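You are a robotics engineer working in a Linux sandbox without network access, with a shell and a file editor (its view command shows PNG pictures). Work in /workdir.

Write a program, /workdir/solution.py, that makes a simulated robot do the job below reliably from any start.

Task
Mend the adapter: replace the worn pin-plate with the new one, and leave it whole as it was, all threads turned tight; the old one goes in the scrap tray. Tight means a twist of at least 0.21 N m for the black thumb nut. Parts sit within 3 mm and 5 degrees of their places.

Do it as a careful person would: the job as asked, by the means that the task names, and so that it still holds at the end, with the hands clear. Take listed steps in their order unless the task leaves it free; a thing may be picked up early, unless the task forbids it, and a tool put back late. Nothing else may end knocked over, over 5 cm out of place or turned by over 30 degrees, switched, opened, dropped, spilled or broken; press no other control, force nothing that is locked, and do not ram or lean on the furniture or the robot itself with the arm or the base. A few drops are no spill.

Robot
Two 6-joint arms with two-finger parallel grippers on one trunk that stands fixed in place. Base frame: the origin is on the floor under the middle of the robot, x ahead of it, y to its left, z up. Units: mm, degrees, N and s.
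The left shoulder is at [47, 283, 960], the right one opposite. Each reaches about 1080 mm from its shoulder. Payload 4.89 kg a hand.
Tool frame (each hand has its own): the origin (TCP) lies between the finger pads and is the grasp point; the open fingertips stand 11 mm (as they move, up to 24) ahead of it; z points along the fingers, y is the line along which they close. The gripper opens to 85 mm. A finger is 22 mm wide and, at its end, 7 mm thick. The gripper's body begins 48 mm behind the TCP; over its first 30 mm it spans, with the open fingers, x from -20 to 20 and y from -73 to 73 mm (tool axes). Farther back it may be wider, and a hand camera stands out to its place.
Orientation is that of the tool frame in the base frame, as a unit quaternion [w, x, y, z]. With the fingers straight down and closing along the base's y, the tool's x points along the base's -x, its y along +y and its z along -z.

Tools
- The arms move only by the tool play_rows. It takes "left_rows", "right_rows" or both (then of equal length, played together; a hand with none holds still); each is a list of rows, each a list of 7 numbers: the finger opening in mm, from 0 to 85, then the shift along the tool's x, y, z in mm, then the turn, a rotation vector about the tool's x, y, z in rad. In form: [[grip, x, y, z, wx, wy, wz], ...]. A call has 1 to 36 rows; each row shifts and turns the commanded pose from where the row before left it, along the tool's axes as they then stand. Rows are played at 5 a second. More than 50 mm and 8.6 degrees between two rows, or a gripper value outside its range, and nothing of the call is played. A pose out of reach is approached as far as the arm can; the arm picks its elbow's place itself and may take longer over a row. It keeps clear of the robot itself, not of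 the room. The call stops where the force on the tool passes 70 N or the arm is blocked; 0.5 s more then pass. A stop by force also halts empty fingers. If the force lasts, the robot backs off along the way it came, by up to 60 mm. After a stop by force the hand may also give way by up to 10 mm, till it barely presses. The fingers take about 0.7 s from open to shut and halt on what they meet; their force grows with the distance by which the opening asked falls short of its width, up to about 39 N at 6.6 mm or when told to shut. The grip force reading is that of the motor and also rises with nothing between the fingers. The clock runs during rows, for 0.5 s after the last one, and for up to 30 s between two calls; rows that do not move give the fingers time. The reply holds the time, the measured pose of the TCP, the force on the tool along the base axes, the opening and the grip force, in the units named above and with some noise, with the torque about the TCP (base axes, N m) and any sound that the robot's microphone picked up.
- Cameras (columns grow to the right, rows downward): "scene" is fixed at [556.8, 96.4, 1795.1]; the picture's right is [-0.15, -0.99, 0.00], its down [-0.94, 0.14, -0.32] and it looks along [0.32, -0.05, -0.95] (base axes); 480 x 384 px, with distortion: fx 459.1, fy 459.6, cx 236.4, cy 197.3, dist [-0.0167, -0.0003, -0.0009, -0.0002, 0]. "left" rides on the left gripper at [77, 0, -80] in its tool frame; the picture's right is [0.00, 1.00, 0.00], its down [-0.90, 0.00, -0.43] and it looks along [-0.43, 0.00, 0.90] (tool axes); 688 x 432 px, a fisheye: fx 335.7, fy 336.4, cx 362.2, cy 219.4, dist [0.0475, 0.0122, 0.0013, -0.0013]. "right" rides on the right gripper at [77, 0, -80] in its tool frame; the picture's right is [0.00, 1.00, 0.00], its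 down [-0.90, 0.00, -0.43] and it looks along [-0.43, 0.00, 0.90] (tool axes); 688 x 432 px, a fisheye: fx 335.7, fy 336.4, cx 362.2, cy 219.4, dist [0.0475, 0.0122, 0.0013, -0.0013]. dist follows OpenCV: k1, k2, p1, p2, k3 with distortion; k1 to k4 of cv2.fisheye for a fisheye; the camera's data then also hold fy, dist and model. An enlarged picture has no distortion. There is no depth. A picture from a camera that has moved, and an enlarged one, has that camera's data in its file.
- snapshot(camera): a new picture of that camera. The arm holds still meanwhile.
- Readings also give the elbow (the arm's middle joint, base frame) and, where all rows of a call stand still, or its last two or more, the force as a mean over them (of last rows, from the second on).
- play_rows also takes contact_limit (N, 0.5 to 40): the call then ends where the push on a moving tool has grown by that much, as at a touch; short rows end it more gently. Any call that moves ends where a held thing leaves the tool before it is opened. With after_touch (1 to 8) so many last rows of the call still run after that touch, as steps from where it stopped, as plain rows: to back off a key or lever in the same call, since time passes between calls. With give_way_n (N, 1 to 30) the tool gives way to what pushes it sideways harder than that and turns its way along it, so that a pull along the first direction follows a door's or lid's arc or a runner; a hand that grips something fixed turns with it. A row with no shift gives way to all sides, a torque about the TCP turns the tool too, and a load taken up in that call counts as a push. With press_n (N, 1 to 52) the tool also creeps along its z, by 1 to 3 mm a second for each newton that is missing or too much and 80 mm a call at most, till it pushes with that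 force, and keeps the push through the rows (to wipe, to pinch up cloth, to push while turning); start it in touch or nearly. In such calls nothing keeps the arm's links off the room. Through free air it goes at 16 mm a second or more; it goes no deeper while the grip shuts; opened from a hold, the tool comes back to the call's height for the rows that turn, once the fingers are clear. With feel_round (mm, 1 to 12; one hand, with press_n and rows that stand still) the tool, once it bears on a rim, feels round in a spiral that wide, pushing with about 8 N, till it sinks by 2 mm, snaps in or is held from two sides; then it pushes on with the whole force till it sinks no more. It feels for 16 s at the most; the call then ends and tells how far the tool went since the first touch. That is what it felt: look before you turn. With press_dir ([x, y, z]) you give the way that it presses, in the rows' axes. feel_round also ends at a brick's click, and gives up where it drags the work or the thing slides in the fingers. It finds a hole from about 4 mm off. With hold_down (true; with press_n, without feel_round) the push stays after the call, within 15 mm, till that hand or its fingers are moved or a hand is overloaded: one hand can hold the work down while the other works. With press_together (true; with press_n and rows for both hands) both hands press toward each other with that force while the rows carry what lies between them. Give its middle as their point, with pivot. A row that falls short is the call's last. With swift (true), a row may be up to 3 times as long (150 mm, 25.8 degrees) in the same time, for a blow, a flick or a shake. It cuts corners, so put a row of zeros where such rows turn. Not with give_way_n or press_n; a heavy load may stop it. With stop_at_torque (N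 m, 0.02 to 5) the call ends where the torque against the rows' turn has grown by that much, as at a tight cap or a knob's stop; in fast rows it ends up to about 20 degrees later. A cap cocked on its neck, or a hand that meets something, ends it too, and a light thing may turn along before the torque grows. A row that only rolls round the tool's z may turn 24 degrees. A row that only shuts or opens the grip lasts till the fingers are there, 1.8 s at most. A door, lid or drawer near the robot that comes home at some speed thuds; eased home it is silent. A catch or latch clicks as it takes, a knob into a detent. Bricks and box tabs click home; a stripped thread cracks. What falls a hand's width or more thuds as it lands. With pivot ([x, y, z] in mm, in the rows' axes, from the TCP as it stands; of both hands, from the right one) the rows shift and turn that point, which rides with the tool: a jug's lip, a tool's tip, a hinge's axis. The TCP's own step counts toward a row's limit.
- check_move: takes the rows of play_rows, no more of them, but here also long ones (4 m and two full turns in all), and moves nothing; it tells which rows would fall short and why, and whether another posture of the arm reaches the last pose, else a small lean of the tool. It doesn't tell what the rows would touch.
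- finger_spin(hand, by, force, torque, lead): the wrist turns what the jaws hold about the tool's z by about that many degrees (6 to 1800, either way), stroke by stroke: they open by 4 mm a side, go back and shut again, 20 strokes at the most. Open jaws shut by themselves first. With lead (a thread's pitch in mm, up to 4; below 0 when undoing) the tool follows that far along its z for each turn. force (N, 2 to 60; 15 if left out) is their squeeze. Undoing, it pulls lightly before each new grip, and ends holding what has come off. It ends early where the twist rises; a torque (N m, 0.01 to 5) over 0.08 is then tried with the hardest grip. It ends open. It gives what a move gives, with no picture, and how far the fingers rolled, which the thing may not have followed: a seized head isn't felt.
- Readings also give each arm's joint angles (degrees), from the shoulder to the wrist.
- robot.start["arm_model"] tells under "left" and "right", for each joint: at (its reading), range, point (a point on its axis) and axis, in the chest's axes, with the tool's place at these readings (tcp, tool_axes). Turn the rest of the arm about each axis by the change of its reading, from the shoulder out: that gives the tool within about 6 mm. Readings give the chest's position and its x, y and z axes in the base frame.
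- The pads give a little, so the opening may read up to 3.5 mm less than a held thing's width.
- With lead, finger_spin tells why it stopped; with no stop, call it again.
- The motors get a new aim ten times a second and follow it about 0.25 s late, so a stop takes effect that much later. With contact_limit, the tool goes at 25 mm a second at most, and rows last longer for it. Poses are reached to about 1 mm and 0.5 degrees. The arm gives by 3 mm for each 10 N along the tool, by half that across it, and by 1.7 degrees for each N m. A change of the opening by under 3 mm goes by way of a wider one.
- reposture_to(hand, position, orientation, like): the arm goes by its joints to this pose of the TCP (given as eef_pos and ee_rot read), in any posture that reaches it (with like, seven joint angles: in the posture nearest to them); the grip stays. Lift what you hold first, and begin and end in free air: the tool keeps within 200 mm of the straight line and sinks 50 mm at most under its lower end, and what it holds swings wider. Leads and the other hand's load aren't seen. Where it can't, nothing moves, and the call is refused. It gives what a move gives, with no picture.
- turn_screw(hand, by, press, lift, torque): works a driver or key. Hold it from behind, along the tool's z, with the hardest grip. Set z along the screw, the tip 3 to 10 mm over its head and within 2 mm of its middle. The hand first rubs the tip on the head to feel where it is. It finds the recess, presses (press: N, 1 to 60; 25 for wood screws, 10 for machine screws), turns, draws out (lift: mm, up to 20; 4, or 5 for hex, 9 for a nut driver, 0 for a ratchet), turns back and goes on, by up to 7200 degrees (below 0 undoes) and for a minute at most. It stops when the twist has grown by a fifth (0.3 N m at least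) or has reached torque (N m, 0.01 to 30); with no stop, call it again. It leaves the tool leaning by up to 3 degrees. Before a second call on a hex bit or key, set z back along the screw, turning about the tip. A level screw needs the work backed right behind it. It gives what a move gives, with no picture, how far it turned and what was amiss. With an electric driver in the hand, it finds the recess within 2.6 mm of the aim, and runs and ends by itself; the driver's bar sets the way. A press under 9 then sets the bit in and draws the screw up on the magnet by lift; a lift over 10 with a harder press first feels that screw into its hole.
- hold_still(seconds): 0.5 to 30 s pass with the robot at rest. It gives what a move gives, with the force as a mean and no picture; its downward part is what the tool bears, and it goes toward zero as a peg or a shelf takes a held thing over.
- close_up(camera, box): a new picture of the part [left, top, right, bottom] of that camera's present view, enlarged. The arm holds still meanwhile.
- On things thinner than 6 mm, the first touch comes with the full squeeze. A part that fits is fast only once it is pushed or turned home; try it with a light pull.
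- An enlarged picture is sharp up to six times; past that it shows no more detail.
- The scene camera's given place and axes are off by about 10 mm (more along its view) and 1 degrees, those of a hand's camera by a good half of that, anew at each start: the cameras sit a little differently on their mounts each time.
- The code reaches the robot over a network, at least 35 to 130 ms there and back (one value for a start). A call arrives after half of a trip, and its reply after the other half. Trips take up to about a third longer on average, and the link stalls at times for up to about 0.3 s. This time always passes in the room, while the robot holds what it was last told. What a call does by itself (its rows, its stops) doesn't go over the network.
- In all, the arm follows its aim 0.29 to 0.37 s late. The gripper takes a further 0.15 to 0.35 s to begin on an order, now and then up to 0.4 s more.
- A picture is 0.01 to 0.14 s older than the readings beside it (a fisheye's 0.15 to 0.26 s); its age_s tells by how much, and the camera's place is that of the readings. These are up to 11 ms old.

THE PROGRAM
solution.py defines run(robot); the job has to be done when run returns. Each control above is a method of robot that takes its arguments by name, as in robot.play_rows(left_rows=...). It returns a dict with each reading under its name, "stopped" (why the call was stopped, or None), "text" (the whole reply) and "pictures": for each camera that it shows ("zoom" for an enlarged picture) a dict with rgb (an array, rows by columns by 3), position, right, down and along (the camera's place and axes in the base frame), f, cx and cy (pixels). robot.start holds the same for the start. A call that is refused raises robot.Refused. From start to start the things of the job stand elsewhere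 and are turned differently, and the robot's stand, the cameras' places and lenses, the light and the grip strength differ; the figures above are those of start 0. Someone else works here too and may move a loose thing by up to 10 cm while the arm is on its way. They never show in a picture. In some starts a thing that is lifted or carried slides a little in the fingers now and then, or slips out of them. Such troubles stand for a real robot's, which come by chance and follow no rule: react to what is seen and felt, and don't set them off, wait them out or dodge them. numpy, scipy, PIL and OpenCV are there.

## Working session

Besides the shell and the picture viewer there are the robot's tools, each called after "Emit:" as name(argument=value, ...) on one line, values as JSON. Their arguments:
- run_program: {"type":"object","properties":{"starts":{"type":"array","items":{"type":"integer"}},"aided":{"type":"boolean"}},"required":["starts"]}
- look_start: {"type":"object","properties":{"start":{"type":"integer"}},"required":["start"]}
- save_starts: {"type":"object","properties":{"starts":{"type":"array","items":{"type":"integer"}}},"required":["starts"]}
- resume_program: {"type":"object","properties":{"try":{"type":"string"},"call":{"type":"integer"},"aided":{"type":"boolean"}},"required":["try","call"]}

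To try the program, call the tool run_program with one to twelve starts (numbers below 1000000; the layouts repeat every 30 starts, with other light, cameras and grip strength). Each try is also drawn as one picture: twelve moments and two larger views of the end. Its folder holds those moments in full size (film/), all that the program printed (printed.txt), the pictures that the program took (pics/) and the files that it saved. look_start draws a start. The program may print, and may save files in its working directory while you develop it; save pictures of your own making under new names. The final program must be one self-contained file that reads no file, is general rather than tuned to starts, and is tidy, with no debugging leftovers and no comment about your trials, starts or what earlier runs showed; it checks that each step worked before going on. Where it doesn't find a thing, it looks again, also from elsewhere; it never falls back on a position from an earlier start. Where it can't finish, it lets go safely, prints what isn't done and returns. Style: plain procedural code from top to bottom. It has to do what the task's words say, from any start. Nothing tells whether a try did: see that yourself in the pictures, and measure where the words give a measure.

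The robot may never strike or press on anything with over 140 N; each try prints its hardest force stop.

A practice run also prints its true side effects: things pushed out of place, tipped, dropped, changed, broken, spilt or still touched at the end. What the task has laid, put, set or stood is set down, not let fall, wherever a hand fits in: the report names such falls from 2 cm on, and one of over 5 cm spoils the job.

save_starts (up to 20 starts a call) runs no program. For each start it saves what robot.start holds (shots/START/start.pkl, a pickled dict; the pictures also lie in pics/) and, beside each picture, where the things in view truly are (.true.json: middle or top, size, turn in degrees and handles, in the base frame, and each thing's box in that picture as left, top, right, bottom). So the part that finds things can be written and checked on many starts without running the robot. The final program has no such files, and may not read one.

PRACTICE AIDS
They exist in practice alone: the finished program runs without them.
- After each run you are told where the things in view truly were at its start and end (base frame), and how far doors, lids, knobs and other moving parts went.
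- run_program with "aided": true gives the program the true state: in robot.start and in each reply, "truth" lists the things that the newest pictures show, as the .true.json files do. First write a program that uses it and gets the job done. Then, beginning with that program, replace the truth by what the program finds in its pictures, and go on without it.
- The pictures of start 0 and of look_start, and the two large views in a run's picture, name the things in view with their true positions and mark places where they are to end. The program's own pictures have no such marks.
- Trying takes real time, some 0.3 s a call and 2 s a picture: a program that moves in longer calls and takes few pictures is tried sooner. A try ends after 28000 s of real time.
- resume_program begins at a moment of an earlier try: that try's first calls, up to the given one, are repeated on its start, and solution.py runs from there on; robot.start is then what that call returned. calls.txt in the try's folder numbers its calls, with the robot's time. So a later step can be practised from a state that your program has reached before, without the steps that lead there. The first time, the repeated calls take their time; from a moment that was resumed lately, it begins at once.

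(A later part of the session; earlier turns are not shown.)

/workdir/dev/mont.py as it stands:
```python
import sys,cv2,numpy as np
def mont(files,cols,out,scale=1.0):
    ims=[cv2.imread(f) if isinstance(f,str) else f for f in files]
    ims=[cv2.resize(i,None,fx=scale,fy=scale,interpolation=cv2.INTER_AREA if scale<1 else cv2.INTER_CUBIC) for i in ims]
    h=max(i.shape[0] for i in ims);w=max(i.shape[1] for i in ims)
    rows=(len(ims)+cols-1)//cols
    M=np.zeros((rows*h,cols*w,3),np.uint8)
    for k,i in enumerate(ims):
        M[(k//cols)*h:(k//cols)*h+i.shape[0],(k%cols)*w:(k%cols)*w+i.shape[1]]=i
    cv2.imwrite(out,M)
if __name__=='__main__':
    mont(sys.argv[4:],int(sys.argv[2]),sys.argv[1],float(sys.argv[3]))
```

Emit:
run_program(starts=[87,88,89,90,91,92,93,94,95,96,97,98])

```text
start 87: the program ran to its end; ended at 986 s after 457 calls; force stops 0; side effects: none; picture: runs/045_start87/film.png
truly, at the start (base frame, mm): pin-plate middle [884.0, 381.0, 751.0], turned -177.0 degrees; white guide plate middle [835.0, 205.0, 811.0], turned -90.0 degrees; green reference board middle [835.0, 205.0, 819.0], turned -90.0 degrees; red hold-down bridge middle [835.0, 205.0, 828.0], turned -90.0 degrees; black thumb nut middle [835.0, 261.0, 852.0], turned -90.0 degrees; black thumb nut middle [835.0, 149.0, 852.0], turned -90.0 degrees; worn pin-plate middle [835.0, 205.0, 801.0], turned -90.0 degrees; scrap tray top [845.0, -105.0, 744.0], turned -90.0 degrees; white weighing cup middle [360.0, 810.0, 930.0], turned 0.0 degrees
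truly, at the end (base frame, mm): pin-plate middle [835.0, 206.0, 801.0], turned -90.0 degrees; white guide plate middle [835.0, 205.0, 811.0], turned -89.0 degrees; green reference board middle [835.0, 205.0, 819.0], turned -89.0 degrees; red hold-down bridge middle [835.0, 204.0, 828.0], turned -90.0 degrees; black thumb nut middle [835.0, 261.0, 852.0], turned -46.0 degrees; black thumb nut middle [835.0, 149.0, 852.0], turned -45.0 degrees; worn pin-plate middle [845.0, -105.0, 755.0], turned -90.0 degrees; scrap tray top [845.0, -105.0, 744.0], turned -90.0 degrees; adapter base middle [833.0, 205.0, 798.0], turned -90.0 degrees
Trying again: the worn pin-plate has stuck.
The second nut takes 0.42 N m.
The first nut takes 0.38 N m.
The adapter is mended and tight, and the worn pin-plate is in the scrap tray.

start 88: the program ran to its end; ended at 851 s after 410 calls; force stops 0; side effects: none; picture: runs/045_start88/film.png
truly, at the start (base frame, mm): pin-plate middle [894.0, 365.0, 751.0], turned 45.0 degrees; white guide plate middle [885.0, 105.0, 811.0], turned -90.0 degrees; green reference board middle [885.0, 105.0, 819.0], turned -90.0 degrees; red hold-down bridge middle [885.0, 105.0, 828.0], turned -90.0 degrees; black thumb nut middle [885.0, 161.0, 852.0], turned -90.0 degrees; black thumb nut middle [885.0, 49.0, 852.0], turned -90.0 degrees; worn pin-plate middle [885.0, 105.0, 801.0], turned -90.0 degrees; scrap tray top [895.0, -205.0, 744.0], turned -90.0 degrees; scrap tray middle [895.0, -205.0, 757.0], turned -90.0 degrees
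truly, at the end (base frame, mm): pin-plate middle [885.0, 105.0, 801.0], turned -90.0 degrees; white guide plate middle [885.0, 106.0, 811.0], turned -90.0 degrees; green reference board middle [885.0, 106.0, 819.0], turned -90.0 degrees; red hold-down bridge middle [885.0, 105.0, 828.0], turned -90.0 degrees; black thumb nut middle [885.0, 161.0, 852.0], turned -46.0 degrees; black thumb nut middle [885.0, 49.0, 852.0], turned -52.0 degrees; worn pin-plate middle [895.0, -207.0, 755.0], turned -90.0 degrees; scrap tray top [895.0, -205.0, 744.0], turned -90.0 degrees
The second nut takes 0.36 N m.
The first nut takes 0.34 N m.
The adapter is mended and tight, and the worn pin-plate is in the scrap tray.

start 89: the program ran to its end; ended at 938 s after 454 calls; force stops 0; side effects: none; picture: runs/045_start89/film.png
truly, at the start (base frame, mm): pin-plate middle [750.0, 322.0, 751.0], turned 163.0 degrees; white guide plate middle [835.0, 105.0, 811.0], turned -90.0 degrees; green reference board middle [835.0, 105.0, 819.0], turned -90.0 degrees; red hold-down bridge middle [835.0, 105.0, 828.0], turned -90.0 degrees; black thumb nut middle [835.0, 161.0, 852.0], turned -90.0 degrees; black thumb nut middle [835.0, 49.0, 852.0], turned -90.0 degrees; worn pin-plate middle [835.0, 105.0, 801.0], turned -90.0 degrees; scrap tray top [845.0, -205.0, 744.0], turned -90.0 degrees
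truly, at the end (base frame, mm): pin-plate middle [835.0, 106.0, 801.0], turned -90.0 degrees; white guide plate middle [835.0, 106.0, 811.0], turned -90.0 degrees; green reference board middle [835.0, 106.0, 819.0], turned -90.0 degrees; red hold-down bridge middle [835.0, 104.0, 828.0], turned -90.0 degrees; black thumb nut middle [835.0, 161.0, 852.0], turned -43.0 degrees; black thumb nut middle [835.0, 49.0, 852.0], turned -47.0 degrees; worn pin-plate middle [844.0, -206.0, 755.0], turned -90.0 degrees; scrap tray top [845.0, -205.0, 744.0], turned -90.0 degrees
Trying again: the bridge has slipped out of the fingers.
The second nut takes 0.41 N m.
The first nut takes 0.35 N m.
The adapter is mended and tight, and the worn pin-plate is in the scrap tray.

start 90: the program ran to its end; ended at 869 s after 403 calls; force stops 0; side effects: none; picture: runs/045_start90/film.png
truly, at the start (base frame, mm): pin-plate middle [900.0, 374.0, 751.0], turned 75.0 degrees; white guide plate middle [885.0, 105.0, 811.0], turned -90.0 degrees; green reference board middle [885.0, 105.0, 819.0], turned -90.0 degrees; red hold-down bridge middle [885.0, 105.0, 828.0], turned -90.0 degrees; black thumb nut middle [885.0, 161.0, 852.0], turned -90.0 degrees; black thumb nut middle [885.0, 49.0, 852.0], turned -90.0 degrees; worn pin-plate middle [885.0, 105.0, 801.0], turned -90.0 degrees; scrap tray top [895.0, -205.0, 744.0], turned -90.0 degrees
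truly, at the end (base frame, mm): pin-plate middle [885.0, 105.0, 801.0], turned -90.0 degrees; white guide plate middle [885.0, 106.0, 811.0], turned -90.0 degrees; green reference board middle [885.0, 106.0, 819.0], turned -90.0 degrees; red hold-down bridge middle [885.0, 105.0, 828.0], turned -90.0 degrees; black thumb nut middle [885.0, 161.0, 852.0], turned -47.0 degrees; black thumb nut middle [885.0, 49.0, 852.0], turned -43.0 degrees; worn pin-plate middle [895.0, -205.0, 755.0], turned -90.0 degrees; scrap tray top [895.0, -205.0, 744.0], turned -90.0 degrees
The second nut takes 0.42 N m.
The first nut takes 0.38 N m.
The adapter is mended and tight, and the worn pin-plate is in the scrap tray.

start 91: the program ran to its end; ended at 884 s after 414 calls; force stops 0; side effects: none; picture: runs/045_start91/film.png
truly, at the start (base frame, mm): pin-plate middle [934.0, 302.0, 751.0], turned 131.0 degrees; white guide plate middle [885.0, 105.0, 811.0], turned -90.0 degrees; green reference board middle [885.0, 105.0, 819.0], turned -90.0 degrees; red hold-down bridge middle [885.0, 105.0, 828.0], turned -90.0 degrees; black thumb nut middle [885.0, 161.0, 852.0], turned -90.0 degrees; black thumb nut middle [885.0, 49.0, 852.0], turned -90.0 degrees; worn pin-plate middle [885.0, 105.0, 801.0], turned -90.0 degrees; scrap tray top [895.0, -205.0, 744.0], turned -90.0 degrees; white weighing cup middle [410.0, 710.0, 930.0], turned 0.0 degrees
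truly, at the end (base frame, mm): pin-plate middle [885.0, 105.0, 801.0], turned -89.0 degrees; white guide plate middle [885.0, 106.0, 811.0], turned -90.0 degrees; green reference board middle [885.0, 106.0, 819.0], turned -90.0 degrees; red hold-down bridge middle [886.0, 105.0, 828.0], turned -90.0 degrees; black thumb nut middle [885.0, 161.0, 852.0], turned -45.0 degrees; black thumb nut middle [885.0, 49.0, 852.0], turned -54.0 degrees; worn pin-plate middle [894.0, -206.0, 755.0], turned -91.0 degrees; scrap tray top [895.0, -205.0, 744.0], turned -90.0 degrees
The second nut takes 0.37 N m.
The first nut takes 0.35 N m.
The adapter is mended and tight, and the worn pin-plate is in the scrap tray.

start 92: the program ran to its end; ended at 931 s after 427 calls; force stops 0; side effects: none; picture: runs/045_start92/film.png
truly, at the start (base frame, mm): pin-plate middle [821.0, 242.0, 751.0], turned 88.0 degrees; white guide plate middle [835.0, 55.0, 811.0], turned -90.0 degrees; green reference board middle [835.0, 55.0, 819.0], turned -90.0 degrees; red hold-down bridge middle [835.0, 55.0, 828.0], turned -90.0 degrees; black thumb nut middle [835.0, 111.0, 852.0], turned -90.0 degrees; black thumb nut middle [835.0, -1.0, 852.0], turned -90.0 degrees; worn pin-plate middle [835.0, 55.0, 801.0], turned -90.0 degrees; scrap tray top [845.0, -255.0, 744.0], turned -90.0 degrees; white weighing cup middle [360.0, 660.0, 930.0], turned 0.0 degrees
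truly, at the end (base frame, mm): pin-plate middle [835.0, 55.0, 801.0], turned -90.0 degrees; white guide plate middle [835.0, 54.0, 811.0], turned -91.0 degrees; green reference board middle [835.0, 54.0, 819.0], turned -91.0 degrees; red hold-down bridge middle [835.0, 55.0, 828.0], turned -91.0 degrees; black thumb nut middle [835.0, 111.0, 852.0], turned -45.0 degrees; black thumb nut middle [835.0, -1.0, 852.0], turned -2.0 degrees; worn pin-plate middle [845.0, -256.0, 755.0], turned -90.0 degrees; scrap tray top [845.0, -255.0, 744.0], turned -90.0 degrees
The second nut takes 0.36 N m.
The first nut takes 0.38 N m.
The adapter is mended and tight, and the worn pin-plate is in the scrap tray.

start 93: the program ran to its end; ended at 988 s after 467 calls; force stops 0; side effects: none; picture: runs/045_start93/film.png
truly, at the start (base frame, mm): pin-plate middle [805.0, 507.0, 751.0], turned -65.0 degrees; white guide plate middle [835.0, 155.0, 811.0], turned -90.0 degrees; green reference board middle [835.0, 155.0, 819.0], turned -90.0 degrees; red hold-down bridge middle [835.0, 155.0, 828.0], turned -90.0 degrees; black thumb nut middle [835.0, 211.0, 852.0], turned -90.0 degrees; black thumb nut middle [835.0, 99.0, 852.0], turned -90.0 degrees; worn pin-plate middle [835.0, 155.0, 801.0], turned -90.0 degrees; scrap tray top [845.0, -155.0, 744.0], turned -90.0 degrees
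truly, at the end (base frame, mm): pin-plate middle [835.0, 155.0, 801.0], turned -90.0 degrees; white guide plate middle [834.0, 155.0, 811.0], turned -90.0 degrees; green reference board middle [834.0, 155.0, 819.0], turned -90.0 degrees; red hold-down bridge middle [835.0, 155.0, 828.0], turned -90.0 degrees; black thumb nut middle [835.0, 211.0, 852.0], turned -64.0 degrees; black thumb nut middle [835.0, 99.0, 852.0], turned -45.0 degrees; worn pin-plate middle [845.0, -151.0, 755.0], turned -90.0 degrees; scrap tray top [845.0, -155.0, 744.0], turned -90.0 degrees
The second nut takes 0.36 N m.
The first nut takes 0.41 N m.
The adapter is mended and tight, and the worn pin-plate is in the scrap tray.

start 94: the program ran to its end; ended at 969 s after 449 calls; force stops 0; side effects: none; picture: runs/045_start94/film.png
truly, at the start (base frame, mm): pin-plate middle [718.0, 218.0, 751.0], turned -173.0 degrees; white guide plate middle [835.0, 105.0, 811.0], turned -90.0 degrees; green reference board middle [835.0, 105.0, 819.0], turned -90.0 degrees; red hold-down bridge middle [835.0, 105.0, 828.0], turned -90.0 degrees; black thumb nut middle [835.0, 161.0, 852.0], turned -90.0 degrees; black thumb nut middle [835.0, 49.0, 852.0], turned -90.0 degrees; worn pin-plate middle [835.0, 105.0, 801.0], turned -90.0 degrees; scrap tray top [845.0, -205.0, 744.0], turned -90.0 degrees; adapter base middle [833.0, 105.0, 798.0], turned -90.0 degrees
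truly, at the end (base frame, mm): pin-plate middle [835.0, 105.0, 801.0], turned -90.0 degrees; white guide plate middle [835.0, 105.0, 811.0], turned -90.0 degrees; green reference board middle [835.0, 105.0, 819.0], turned -90.0 degrees; red hold-down bridge middle [835.0, 104.0, 828.0], turned -91.0 degrees; black thumb nut middle [835.0, 161.0, 852.0], turned -46.0 degrees; black thumb nut middle [835.0, 49.0, 852.0], turned -74.0 degrees; worn pin-plate middle [844.0, -203.0, 755.0], turned -90.0 degrees; scrap tray top [845.0, -205.0, 744.0], turned -90.0 degrees
Trying again: the worn pin-plate has stuck.
The second nut takes 0.36 N m.
The first nut takes 0.37 N m.
The adapter is mended and tight, and the worn pin-plate is in the scrap tray.

start 95: the program ran to its end; ended at 913 s after 418 calls; force stops 0; side effects: none; picture: runs/045_start95/film.png
truly, at the start (base frame, mm): pin-plate middle [800.0, 265.0, 751.0], turned 131.0 degrees; white guide plate middle [835.0, 105.0, 811.0], turned -90.0 degrees; green reference board middle [835.0, 105.0, 819.0], turned -90.0 degrees; red hold-down bridge middle [835.0, 105.0, 828.0], turned -90.0 degrees; black thumb nut middle [835.0, 161.0, 852.0], turned -90.0 degrees; black thumb nut middle [835.0, 49.0, 852.0], turned -90.0 degrees; worn pin-plate middle [835.0, 105.0, 801.0], turned -90.0 degrees; scrap tray top [845.0, -205.0, 744.0], turned -90.0 degrees
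truly, at the end (base frame, mm): pin-plate middle [836.0, 104.0, 801.0], turned -90.0 degrees; white guide plate middle [835.0, 105.0, 811.0], turned -90.0 degrees; green reference board middle [835.0, 105.0, 819.0], turned -90.0 degrees; red hold-down bridge middle [835.0, 104.0, 828.0], turned -89.0 degrees; black thumb nut middle [835.0, 161.0, 852.0], turned -49.0 degrees; black thumb nut middle [835.0, 49.0, 852.0], turned -55.0 degrees; worn pin-plate middle [844.0, -206.0, 755.0], turned -90.0 degrees; scrap tray top [845.0, -205.0, 744.0], turned -90.0 degrees
The second nut takes 0.39 N m.
The first nut takes 0.35 N m.
The adapter is mended and tight, and the worn pin-plate is in the scrap tray.

start 96: the program ran to its end; ended at 877 s after 430 calls; force stops 0; side effects: none; picture: runs/045_start96/film.png
truly, at the start (base frame, mm): pin-plate middle [825.0, 383.0, 751.0], turned 18.0 degrees; white guide plate middle [835.0, 55.0, 811.0], turned -90.0 degrees; green reference board middle [835.0, 55.0, 819.0], turned -90.0 degrees; red hold-down bridge middle [835.0, 55.0, 828.0], turned -90.0 degrees; black thumb nut middle [835.0, 111.0, 852.0], turned -90.0 degrees; black thumb nut middle [835.0, -1.0, 852.0], turned -90.0 degrees; worn pin-plate middle [835.0, 55.0, 801.0], turned -90.0 degrees; scrap tray top [845.0, -255.0, 744.0], turned -90.0 degrees; white weighing cup middle [360.0, 660.0, 930.0], turned 0.0 degrees
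truly, at the end (base frame, mm): pin-plate middle [835.0, 55.0, 801.0], turned -89.0 degrees; white guide plate middle [835.0, 55.0, 811.0], turned -90.0 degrees; green reference board middle [836.0, 55.0, 819.0], turned -90.0 degrees; red hold-down bridge middle [835.0, 54.0, 828.0], turned -90.0 degrees; black thumb nut middle [835.0, 111.0, 852.0], turned -1.0 degrees; black thumb nut middle [835.0, -1.0, 852.0], turned -42.0 degrees; worn pin-plate middle [846.0, -256.0, 755.0], turned -90.0 degrees; scrap tray top [845.0, -255.0, 744.0], turned -90.0 degrees
The second nut takes 0.36 N m.
The first nut takes 0.37 N m.
The adapter is mended and tight, and the worn pin-plate is in the scrap tray.

start 97: the program ran to its end; ended at 887 s after 415 calls; force stops 0; side effects: none; picture: runs/045_start97/film.png
truly, at the start (base frame, mm): pin-plate middle [883.0, 294.0, 751.0], turned -102.0 degrees; white guide plate middle [835.0, 105.0, 811.0], turned -90.0 degrees; green reference board middle [835.0, 105.0, 819.0], turned -90.0 degrees; red hold-down bridge middle [835.0, 105.0, 828.0], turned -90.0 degrees; black thumb nut middle [835.0, 161.0, 852.0], turned -90.0 degrees; black thumb nut middle [835.0, 49.0, 852.0], turned -90.0 degrees; worn pin-plate middle [835.0, 105.0, 801.0], turned -90.0 degrees; scrap tray top [845.0, -205.0, 744.0], turned -90.0 degrees
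truly, at the end (base frame, mm): pin-plate middle [835.0, 105.0, 801.0], turned -90.0 degrees; white guide plate middle [834.0, 105.0, 811.0], turned -91.0 degrees; green reference board middle [835.0, 105.0, 819.0], turned -91.0 degrees; red hold-down bridge middle [834.0, 105.0, 828.0], turned -91.0 degrees; black thumb nut middle [835.0, 161.0, 852.0], turned -111.0 degrees; black thumb nut middle [834.0, 49.0, 852.0], turned -46.0 degrees; worn pin-plate middle [845.0, -205.0, 755.0], turned -90.0 degrees; scrap tray top [845.0, -205.0, 744.0], turned -90.0 degrees
The second nut takes 0.37 N m.
The first nut takes 0.43 N m.
The adapter is mended and tight, and the worn pin-plate is in the scrap tray.

start 98: the program ran to its end; ended at 972 s after 458 calls; force stops 0; side effects: none; picture: runs/045_start98/film.png
truly, at the start (base frame, mm): pin-plate middle [795.0, 421.0, 751.0], turned 105.0 degrees; white guide plate middle [835.0, 105.0, 811.0], turned -90.0 degrees; green reference board middle [835.0, 105.0, 819.0], turned -90.0 degrees; red hold-down bridge middle [835.0, 105.0, 828.0], turned -90.0 degrees; black thumb nut middle [835.0, 161.0, 852.0], turned -90.0 degrees; black thumb nut middle [835.0, 49.0, 852.0], turned -90.0 degrees; worn pin-plate middle [835.0, 105.0, 801.0], turned -90.0 degrees; scrap tray top [845.0, -205.0, 744.0], turned -90.0 degrees; scrap tray middle [845.0, -205.0, 757.0], turned -90.0 degrees; adapter base middle [833.0, 105.0, 798.0], turned -90.0 degrees
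truly, at the end (base frame, mm): pin-plate middle [835.0, 104.0, 801.0], turned -90.0 degrees; white guide plate middle [835.0, 105.0, 811.0], turned -90.0 degrees; green reference board middle [835.0, 105.0, 819.0], turned -90.0 degrees; red hold-down bridge middle [835.0, 104.0, 828.0], turned -90.0 degrees; black thumb nut middle [835.0, 161.0, 852.0], turned -47.0 degrees; black thumb nut middle [835.0, 49.0, 852.0], turned -40.0 degrees; worn pin-plate middle [846.0, -206.0, 755.0], turned -90.0 degrees; scrap tray top [845.0, -205.0, 744.0], turned -90.0 degrees
Trying again: the guide plate has slipped out of the fingers.
Trying again: the worn pin-plate has slipped out of the fingers.
The second nut takes 0.36 N m.
The first nut takes 0.36 N m.
The adapter is mended and tight, and the worn pin-plate is in the scrap tray.
```

```bash
cd /workdir; grep -c "has stuck" runs/*/printed.txt | grep -v ":0"; grep -h "has stuck" runs/*/printed.txt | sort | uniq -c; for s in 87 94; do ls runs/045_start$s/pics | grep png | sed 's/.png//' | tr '\n' ' '; echo; done; cat dev/lp.py; grep -h -B7 "PRINT.*worn pin-plate has stuck" runs/*/log.txt | sed 's/  */ /g' | cut -c1-260 | head -40
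```

```text
runs/024_start10/printed.txt:13
runs/024_start3/printed.txt:12
runs/024_start8/printed.txt:14
runs/025_start8/printed.txt:5
runs/026_start1/printed.txt:1
runs/026_start14/printed.txt:1
runs/026_start8/printed.txt:1
runs/028_start48/printed.txt:13
runs/043_start86/printed.txt:1
runs/045_start87/printed.txt:1
runs/045_start94/printed.txt:1
      1 Trying again: the guide plate has stuck.
     47 Trying again: the new pin-plate has stuck.
     13 Trying again: the second nut has stuck.
      2 Trying again: the worn pin-plate has stuck.
000_left 000_right 000_scene 004_left 007_left 008_zoom 010_left 011_zoom 014_left 015_zoom 018_left 019_zoom 022_left 025_left 029_zoom 030_zoom 091_zoom 092_left 101_zoom 102_zoom 157_zoom 158_left 167_zoom 168_zoom 177_zoom 178_left 186_zoom 187_zoom 196_zoom 197_left 205_zoom 206_zoom 221_left 224_left 227_left 230_left 234_zoom 235_zoom 244_zoom 245_left 253_zoom 261_zoom 262_zoom 272_zoom 275_zoom 279_zoom 285_zoom 286_zoom 288_left 290_left 293_left 295_left 297_zoom 298_zoom 307_zoom 308_zoom 312_zoom 313_zoom 317_zoom 320_zoom 323_zoom 331_zoom 332_zoom 338_zoom 341_zoom 345_zoom 354_zoom 356_zoom 366_zoom 407_zoom 410_zoom 417_zoom 419_zoom 424_zoom 430_zoom 471_zoom 473_zoom 476_right 478_right 479_zoom 481_right 482_zoom 484_right 485_zoom 487_right 488_zoom 489_zoom 492_zoom 503_zoom 504_zoom 511_zoom 
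000_left 000_right 000_scene 004_left 007_left 008_zoom 010_left 011_zoom 014_left 015_zoom 018_left 019_zoom 022_left 025_left 029_zoom 030_zoom 092_zoom 093_left 102_zoom 103_zoom 158_zoom 159_left 168_zoom 169_zoom 179_zoom 180_left 189_zoom 190_zoom 200_zoom 201_left 209_zoom 210_zoom 224_left 227_left 230_left 233_left 237_zoom 238_zoom 246_zoom 247_left 255_zoom 264_zoom 265_zoom 276_zoom 279_zoom 282_zoom 292_zoom 293_zoom 300_zoom 303_zoom 306_zoom 312_zoom 313_zoom 319_zoom 320_zoom 324_zoom 327_zoom 330_zoom 339_zoom 341_zoom 354_zoom 399_zoom 402_zoom 410_zoom 412_zoom 423_zoom 428_zoom 467_zoom 469_zoom 472_right 474_right 475_zoom 477_right 478_zoom 481_right 482_zoom 484_right 485_zoom 486_zoom 489_zoom 495_zoom 496_zoom 503_zoom 
exec(open('dev/rp.py').read())
import os
open_run(sys.argv[1]); lo=int(sys.argv[2]); hi=int(sys.argv[3]) if len(sys.argv)>3 else 9999
for f in sorted(glob.glob(RUN+'/pics/*.png')):
    n=int(os.path.basename(f).split('_')[0])
    if lo<=n<=hi: pic(n); T=tool_of('left'); print(os.path.basename(f)[:-4],T[:3,3].round(0),round(yaw_of(T)),round(lean_of(T)),end='; ')
```

View /workdir/runs/045_start94/film.png

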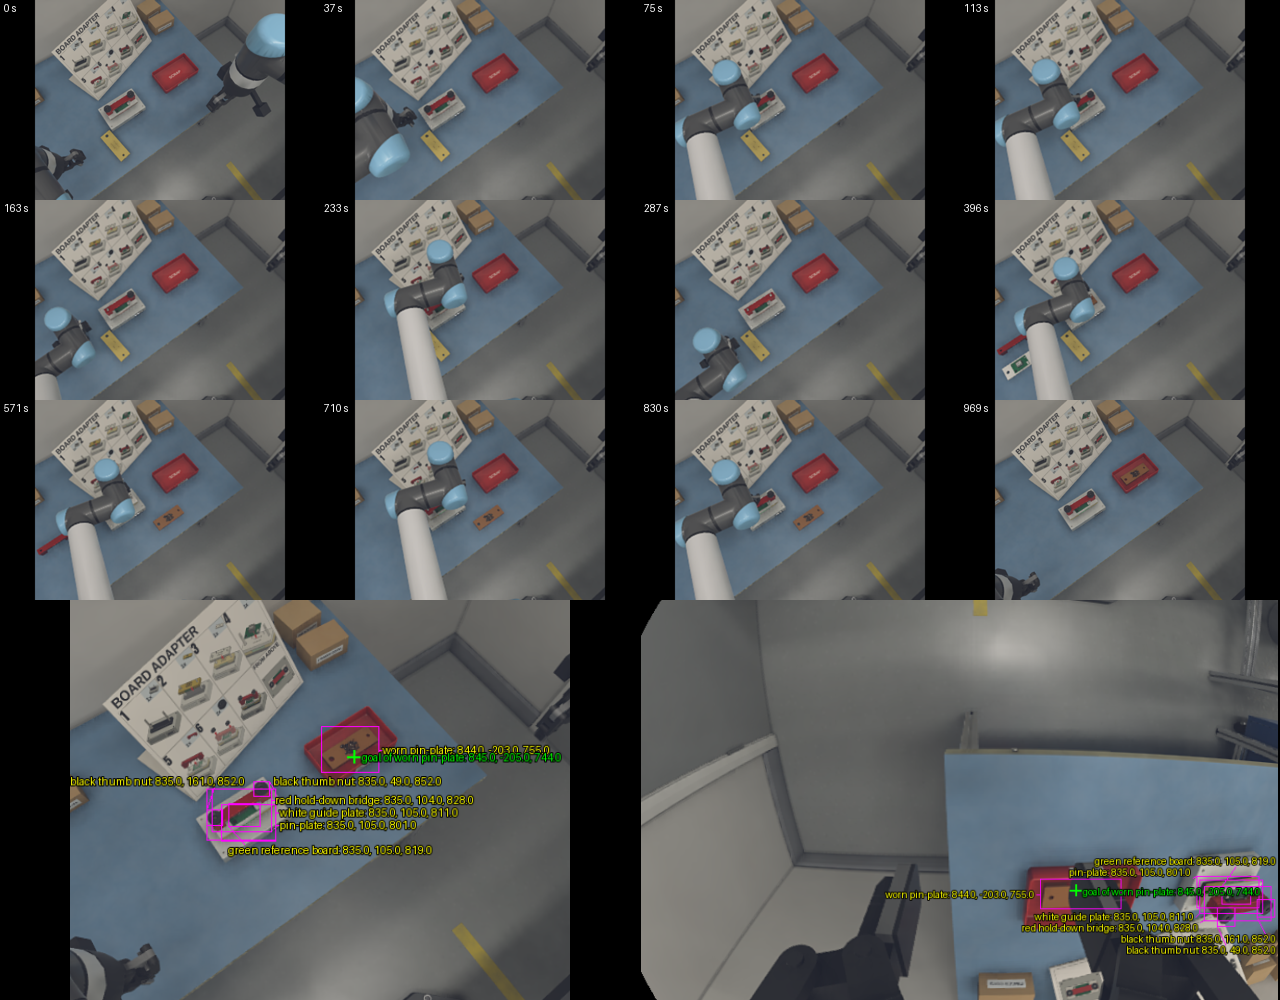

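```bash
cd /workdir && for s in 87 94 88; do echo == $s; awk '{printf "%s:%s(%.1f) ", $1,substr($4,1,5),$2-p; p=$2}' runs/045_start$s/calls.txt | tr ' ' '\n' | sed -n 168,225p | tr '\n' ' '; echo; done; A=runs/045_start87/pics; B=runs/045_start94/pics; python dev/mont.py dev/t.png 3 0.75 $A/206_zoom.png $A/221_left.png $A/235_zoom.png $B/210_zoom.png $B/224_left.png $B/238_zoom.png; grep -h -A22 "STEP 6 " runs/03*/log.txt | grep -E "close_on|lower l (19|20)" | sed 's/  */ /g' | cut -c1-150 | head -20
```

```text
== 87
168:close(0.1) 169:close(0.1) 170:play_(2.2) 171:play_(2.5) 172:play_(1.3) 173:play_(1.3) 174:play_(1.4) 175:play_(1.9) 176:play_(1.6) 177:play_(2.3) 178:play_(1.8) 179:play_(1.7) 180:check(0.1) 181:play_(4.5) 182:snaps(0.0) 183:check(0.8) 184:play_(2.9) 185:snaps(0.1) 186:check(0.7) 187:play_(3.1) 188:snaps(0.1) 189:check(0.8) 190:play_(3.2) 191:snaps(0.1) 192:check(17.3) 193:play_(4.9) 194:close(0.0) 195:close(0.3) 196:play_(2.2) 197:play_(1.3) 198:play_(2.5) 199:play_(1.3) 200:play_(1.9) 201:play_(4.7) 202:play_(5.9) 203:close(0.0) 204:snaps(0.1) 205:play_(1.6) 206:play_(2.7) 207:play_(2.9) 208:play_(1.7) 209:play_(1.7) 210:check(0.3) 211:play_(5.7) 212:close(0.0) 213:play_(1.4) 214:play_(2.5) 215:play_(1.3) 216:play_(1.7) 217:play_(1.7) 218:play_(7.6) 219:close(0.0) 220:close(0.1) 221:play_(1.4) 222:play_(1.3) 223:play_(1.3) 224:play_(1.3) 225:play_(1.3) 
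== 94
168:play_(1.8) 169:check(0.3) 170:play_(4.7) 171:close(0.0) 172:close(0.2) 173:play_(2.2) 174:play_(1.3) 175:play_(2.6) 176:play_(1.3) 177:play_(1.9) 178:play_(3.8) 179:play_(6.5) 180:play_(2.6) 181:play_(1.7) 182:check(0.0) 183:play_(4.6) 184:snaps(0.0) 185:check(0.8) 186:play_(2.8) 187:snaps(0.0) 188:check(0.8) 189:play_(3.1) 190:snaps(0.0) 191:check(0.7) 192:play_(3.2) 193:snaps(0.0) 194:check(17.3) 195:play_(4.9) 196:close(0.0) 197:close(0.3) 198:play_(2.1) 199:play_(2.6) 200:play_(1.3) 201:play_(1.9) 202:play_(4.7) 203:play_(5.9) 204:close(0.1) 205:snaps(0.1) 206:play_(1.6) 207:play_(2.7) 208:play_(3.1) 209:play_(1.7) 210:play_(1.7) 211:check(0.2) 212:play_(4.8) 213:close(0.0) 214:play_(1.4) 215:play_(2.6) 216:play_(1.3) 217:play_(1.3) 218:play_(2.4) 219:play_(1.7) 220:play_(5.5) 221:close(0.1) 222:close(0.1) 223:play_(1.4) 224:play_(1.3) 225:play_(1.3) 
== 88
168:play_(2.1) 169:play_(2.5) 170:play_(2.4) 171:play_(4.7) 172:play_(5.9) 173:close(0.0) 174:snaps(0.1) 175:play_(1.7) 176:play_(2.7) 177:play_(2.9) 178:play_(1.7) 179:play_(1.7) 180:check(0.2) 181:play_(6.1) 182:close(0.0) 183:check(0.3) 184:play_(2.1) 185:close(0.1) 186:play_(1.4) 187:play_(2.5) 188:play_(1.8) 189:play_(1.7) 190:play_(8.0) 191:play_(2.7) 192:close(0.0) 193:close(0.1) 194:play_(1.4) 195:play_(1.3) 196:play_(1.3) 197:play_(1.2) 198:play_(1.3) 199:play_(1.4) 200:play_(1.2) 201:play_(3.9) 202:play_(9.7) 203:close(0.0) 204:close(0.1) 205:play_(1.4) 206:play_(1.3) 207:play_(1.3) 208:play_(1.3) 209:play_(1.3) 210:play_(1.3) 211:play_(1.2) 212:play_(2.6) 213:play_(1.7) 214:play_(1.7) 215:close(0.1) 216:check(0.2) 217:play_(5.1) 218:close(0.1) 219:play_(1.5) 220:play_(2.4) 221:play_(1.3) 222:play_(1.9) 223:play_(1.7) 224:play_(7.9) 225:play_(1.3) 
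 173 398.0 set_grip close_on l 3 [884.5, 105.1, 814.7] [90. 0.2 0. ] q -77.8 F [-0.4, -0.1, 1.4] Mz 0.02 w 50.2
 174 402.8 move lower l 20 [885.6, 105.3, 881.3] [90. 0.2 0. ] q -77.8 F [-0.2, 0.5, -1.1] Mz -0.02 w 50.2
 176 375.9 set_grip close_on l 3 [835.2, 154.9, 812.6] [89.8 0.2 -0.1] q -80.6 F [0.4, 0.0, -0.4] Mz -0.05 w 50.0
 177 380.6 move lower l 20 [835.7, 154.1, 881.4] [89.8 0.2 -0.1] q -80.6 F [-0.6, 1.1, -1.8] Mz 0.03 w 50.0
 178 388.9 set_grip close_on l 3 [885.5, 104.7, 814.1] [90.1 0. 0. ] q -77.7 F [-1.1, -0.5, -0.8] Mz -0.03 w 50.2
 179 393.7 move lower l 20 [885.6, 105.8, 882.1] [90.2 -0. -0. ] q -77.7 F [0.9, 0.0, -1.6] Mz 0.02 w 50.2
 179 373.7 set_grip close_on l 3 [884.6, 104.6, 812.5] [89.8 -0. -0. ] q -78.0 F [-0.3, -0.3, 0.4] Mz 0.0 w 49.9
 180 378.3 move lower l 20 [884.2, 104.1, 881.2] [89.8 -0. -0. ] q -77.9 F [0.1, -0.8, -1.6] Mz -0.02 w 49.9
 177 384.3 set_grip close_on l 3 [835.1, 54.9, 813.3] [90.3 -0.1 -0.1] q -73.5 F [0.6, -0.4, -0.4] Mz 0.03 w 50.1
 178 389.0 move lower l 20 [835.1, 54.5, 881.1] [90.3 -0.2 -0. ] q -73.5 F [0.1, 0.2, -1.8] Mz -0.03 w 50.1
 170 367.1 set_grip close_on l 3 [885.4, 105.2, 813.8] [90.2 -0.4 -0.2] q -77.7 F [-0.7, -0.1, 2.0] Mz -0.05 w 50.3
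 171 371.9 move lower l 20 [884.5, 104.8, 881.2] [90.2 -0.2 -0.1] q -77.7 F [-0.1, 0.4, -1.4] Mz 0.01 w 50.3
 186 402.6 set_grip close_on l 3 [852.9, 434.9, 762.5] [168.2 0.5 0.3] q -22.4 F [0.1, -0.8, 0.4] Mz -0.03 w 50.1
 185 408.2 set_grip close_on l 3 [834.9, 204.7, 813.8] [90.6 -0.2 -0.2] q -83.4 F [0.8, -0.6, 0.0] Mz -0.01 w 50.0
 186 413.0 move lower l 20 [834.8, 204.6, 882.0] [90.6 -0.2 -0.2] q -83.4 F [0.6, -0.2, -0.6] Mz -0.02 w 50.0
 169 357.1 set_grip close_on l 3 [884.6, 104.9, 814.2] [90.3 0.1 -0.2] q -77.4 F [-0.7, 0.6, 0.1] Mz 0.02 w 50.1
 170 361.8 move lower l 20 [883.5, 104.3, 881.1] [90.4 0.1 -0.1] q -77.4 F [-0.1, 0.1, -0.9] Mz 0.0 w 50.1
 173 372.9 set_grip close_on l 3 [834.8, 104.9, 813.3] [90.5 0.2 0. ] q -76.5 F [-0.6, -0.2, 1.1] Mz -0.04 w 50.1
 174 377.5 move lower l 20 [834.2, 105.8, 882.2] [90.5 0.2 0. ] q -76.6 F [-0.7, -0.1, -1.7] Mz 0.01 w 50.1
 177 379.7 set_grip close_on l 3 [885.0, 105.1, 814.3] [90.2 -0. -0. ] q -77.7 F [0.3, 0.7, 0.5] Mz -0.02 w 50.1
```

View /workdir/dev/t.png

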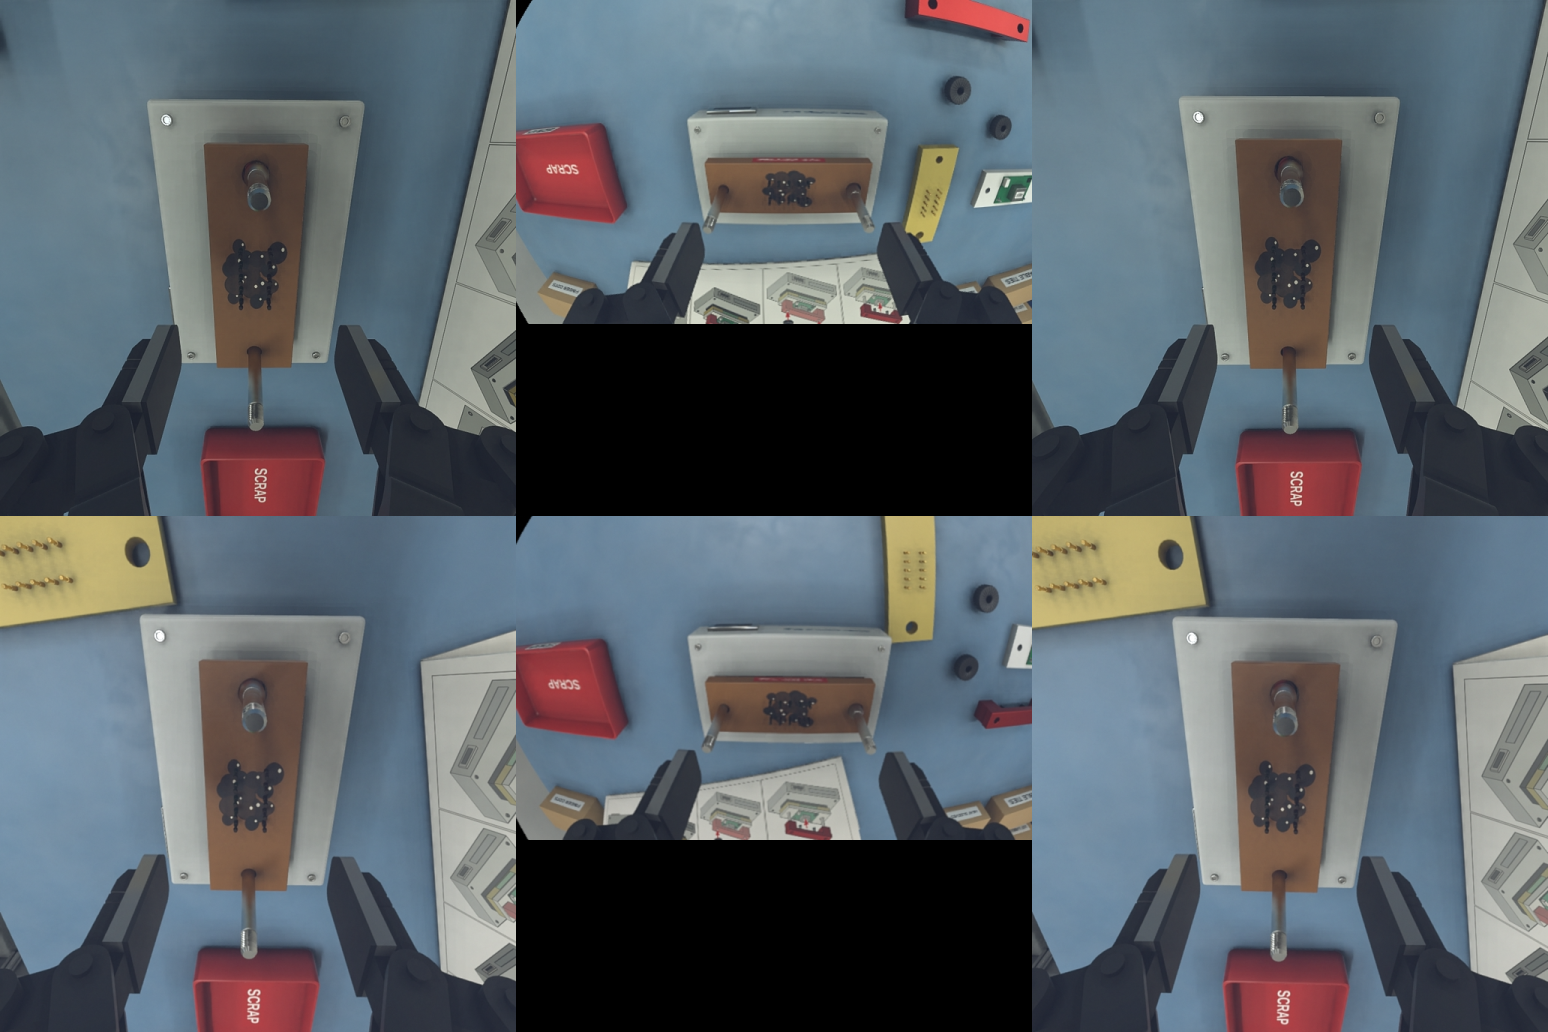

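```bash
cd /workdir && cmp solution.py dev/final_v8.py && echo same && python3 -m py_compile solution.py && wc -l solution.py && grep -nE "open\(|truth|imwrite|pickle|np\.load|np\.save" solution.py
```

```text
same
1666 solution.py
```

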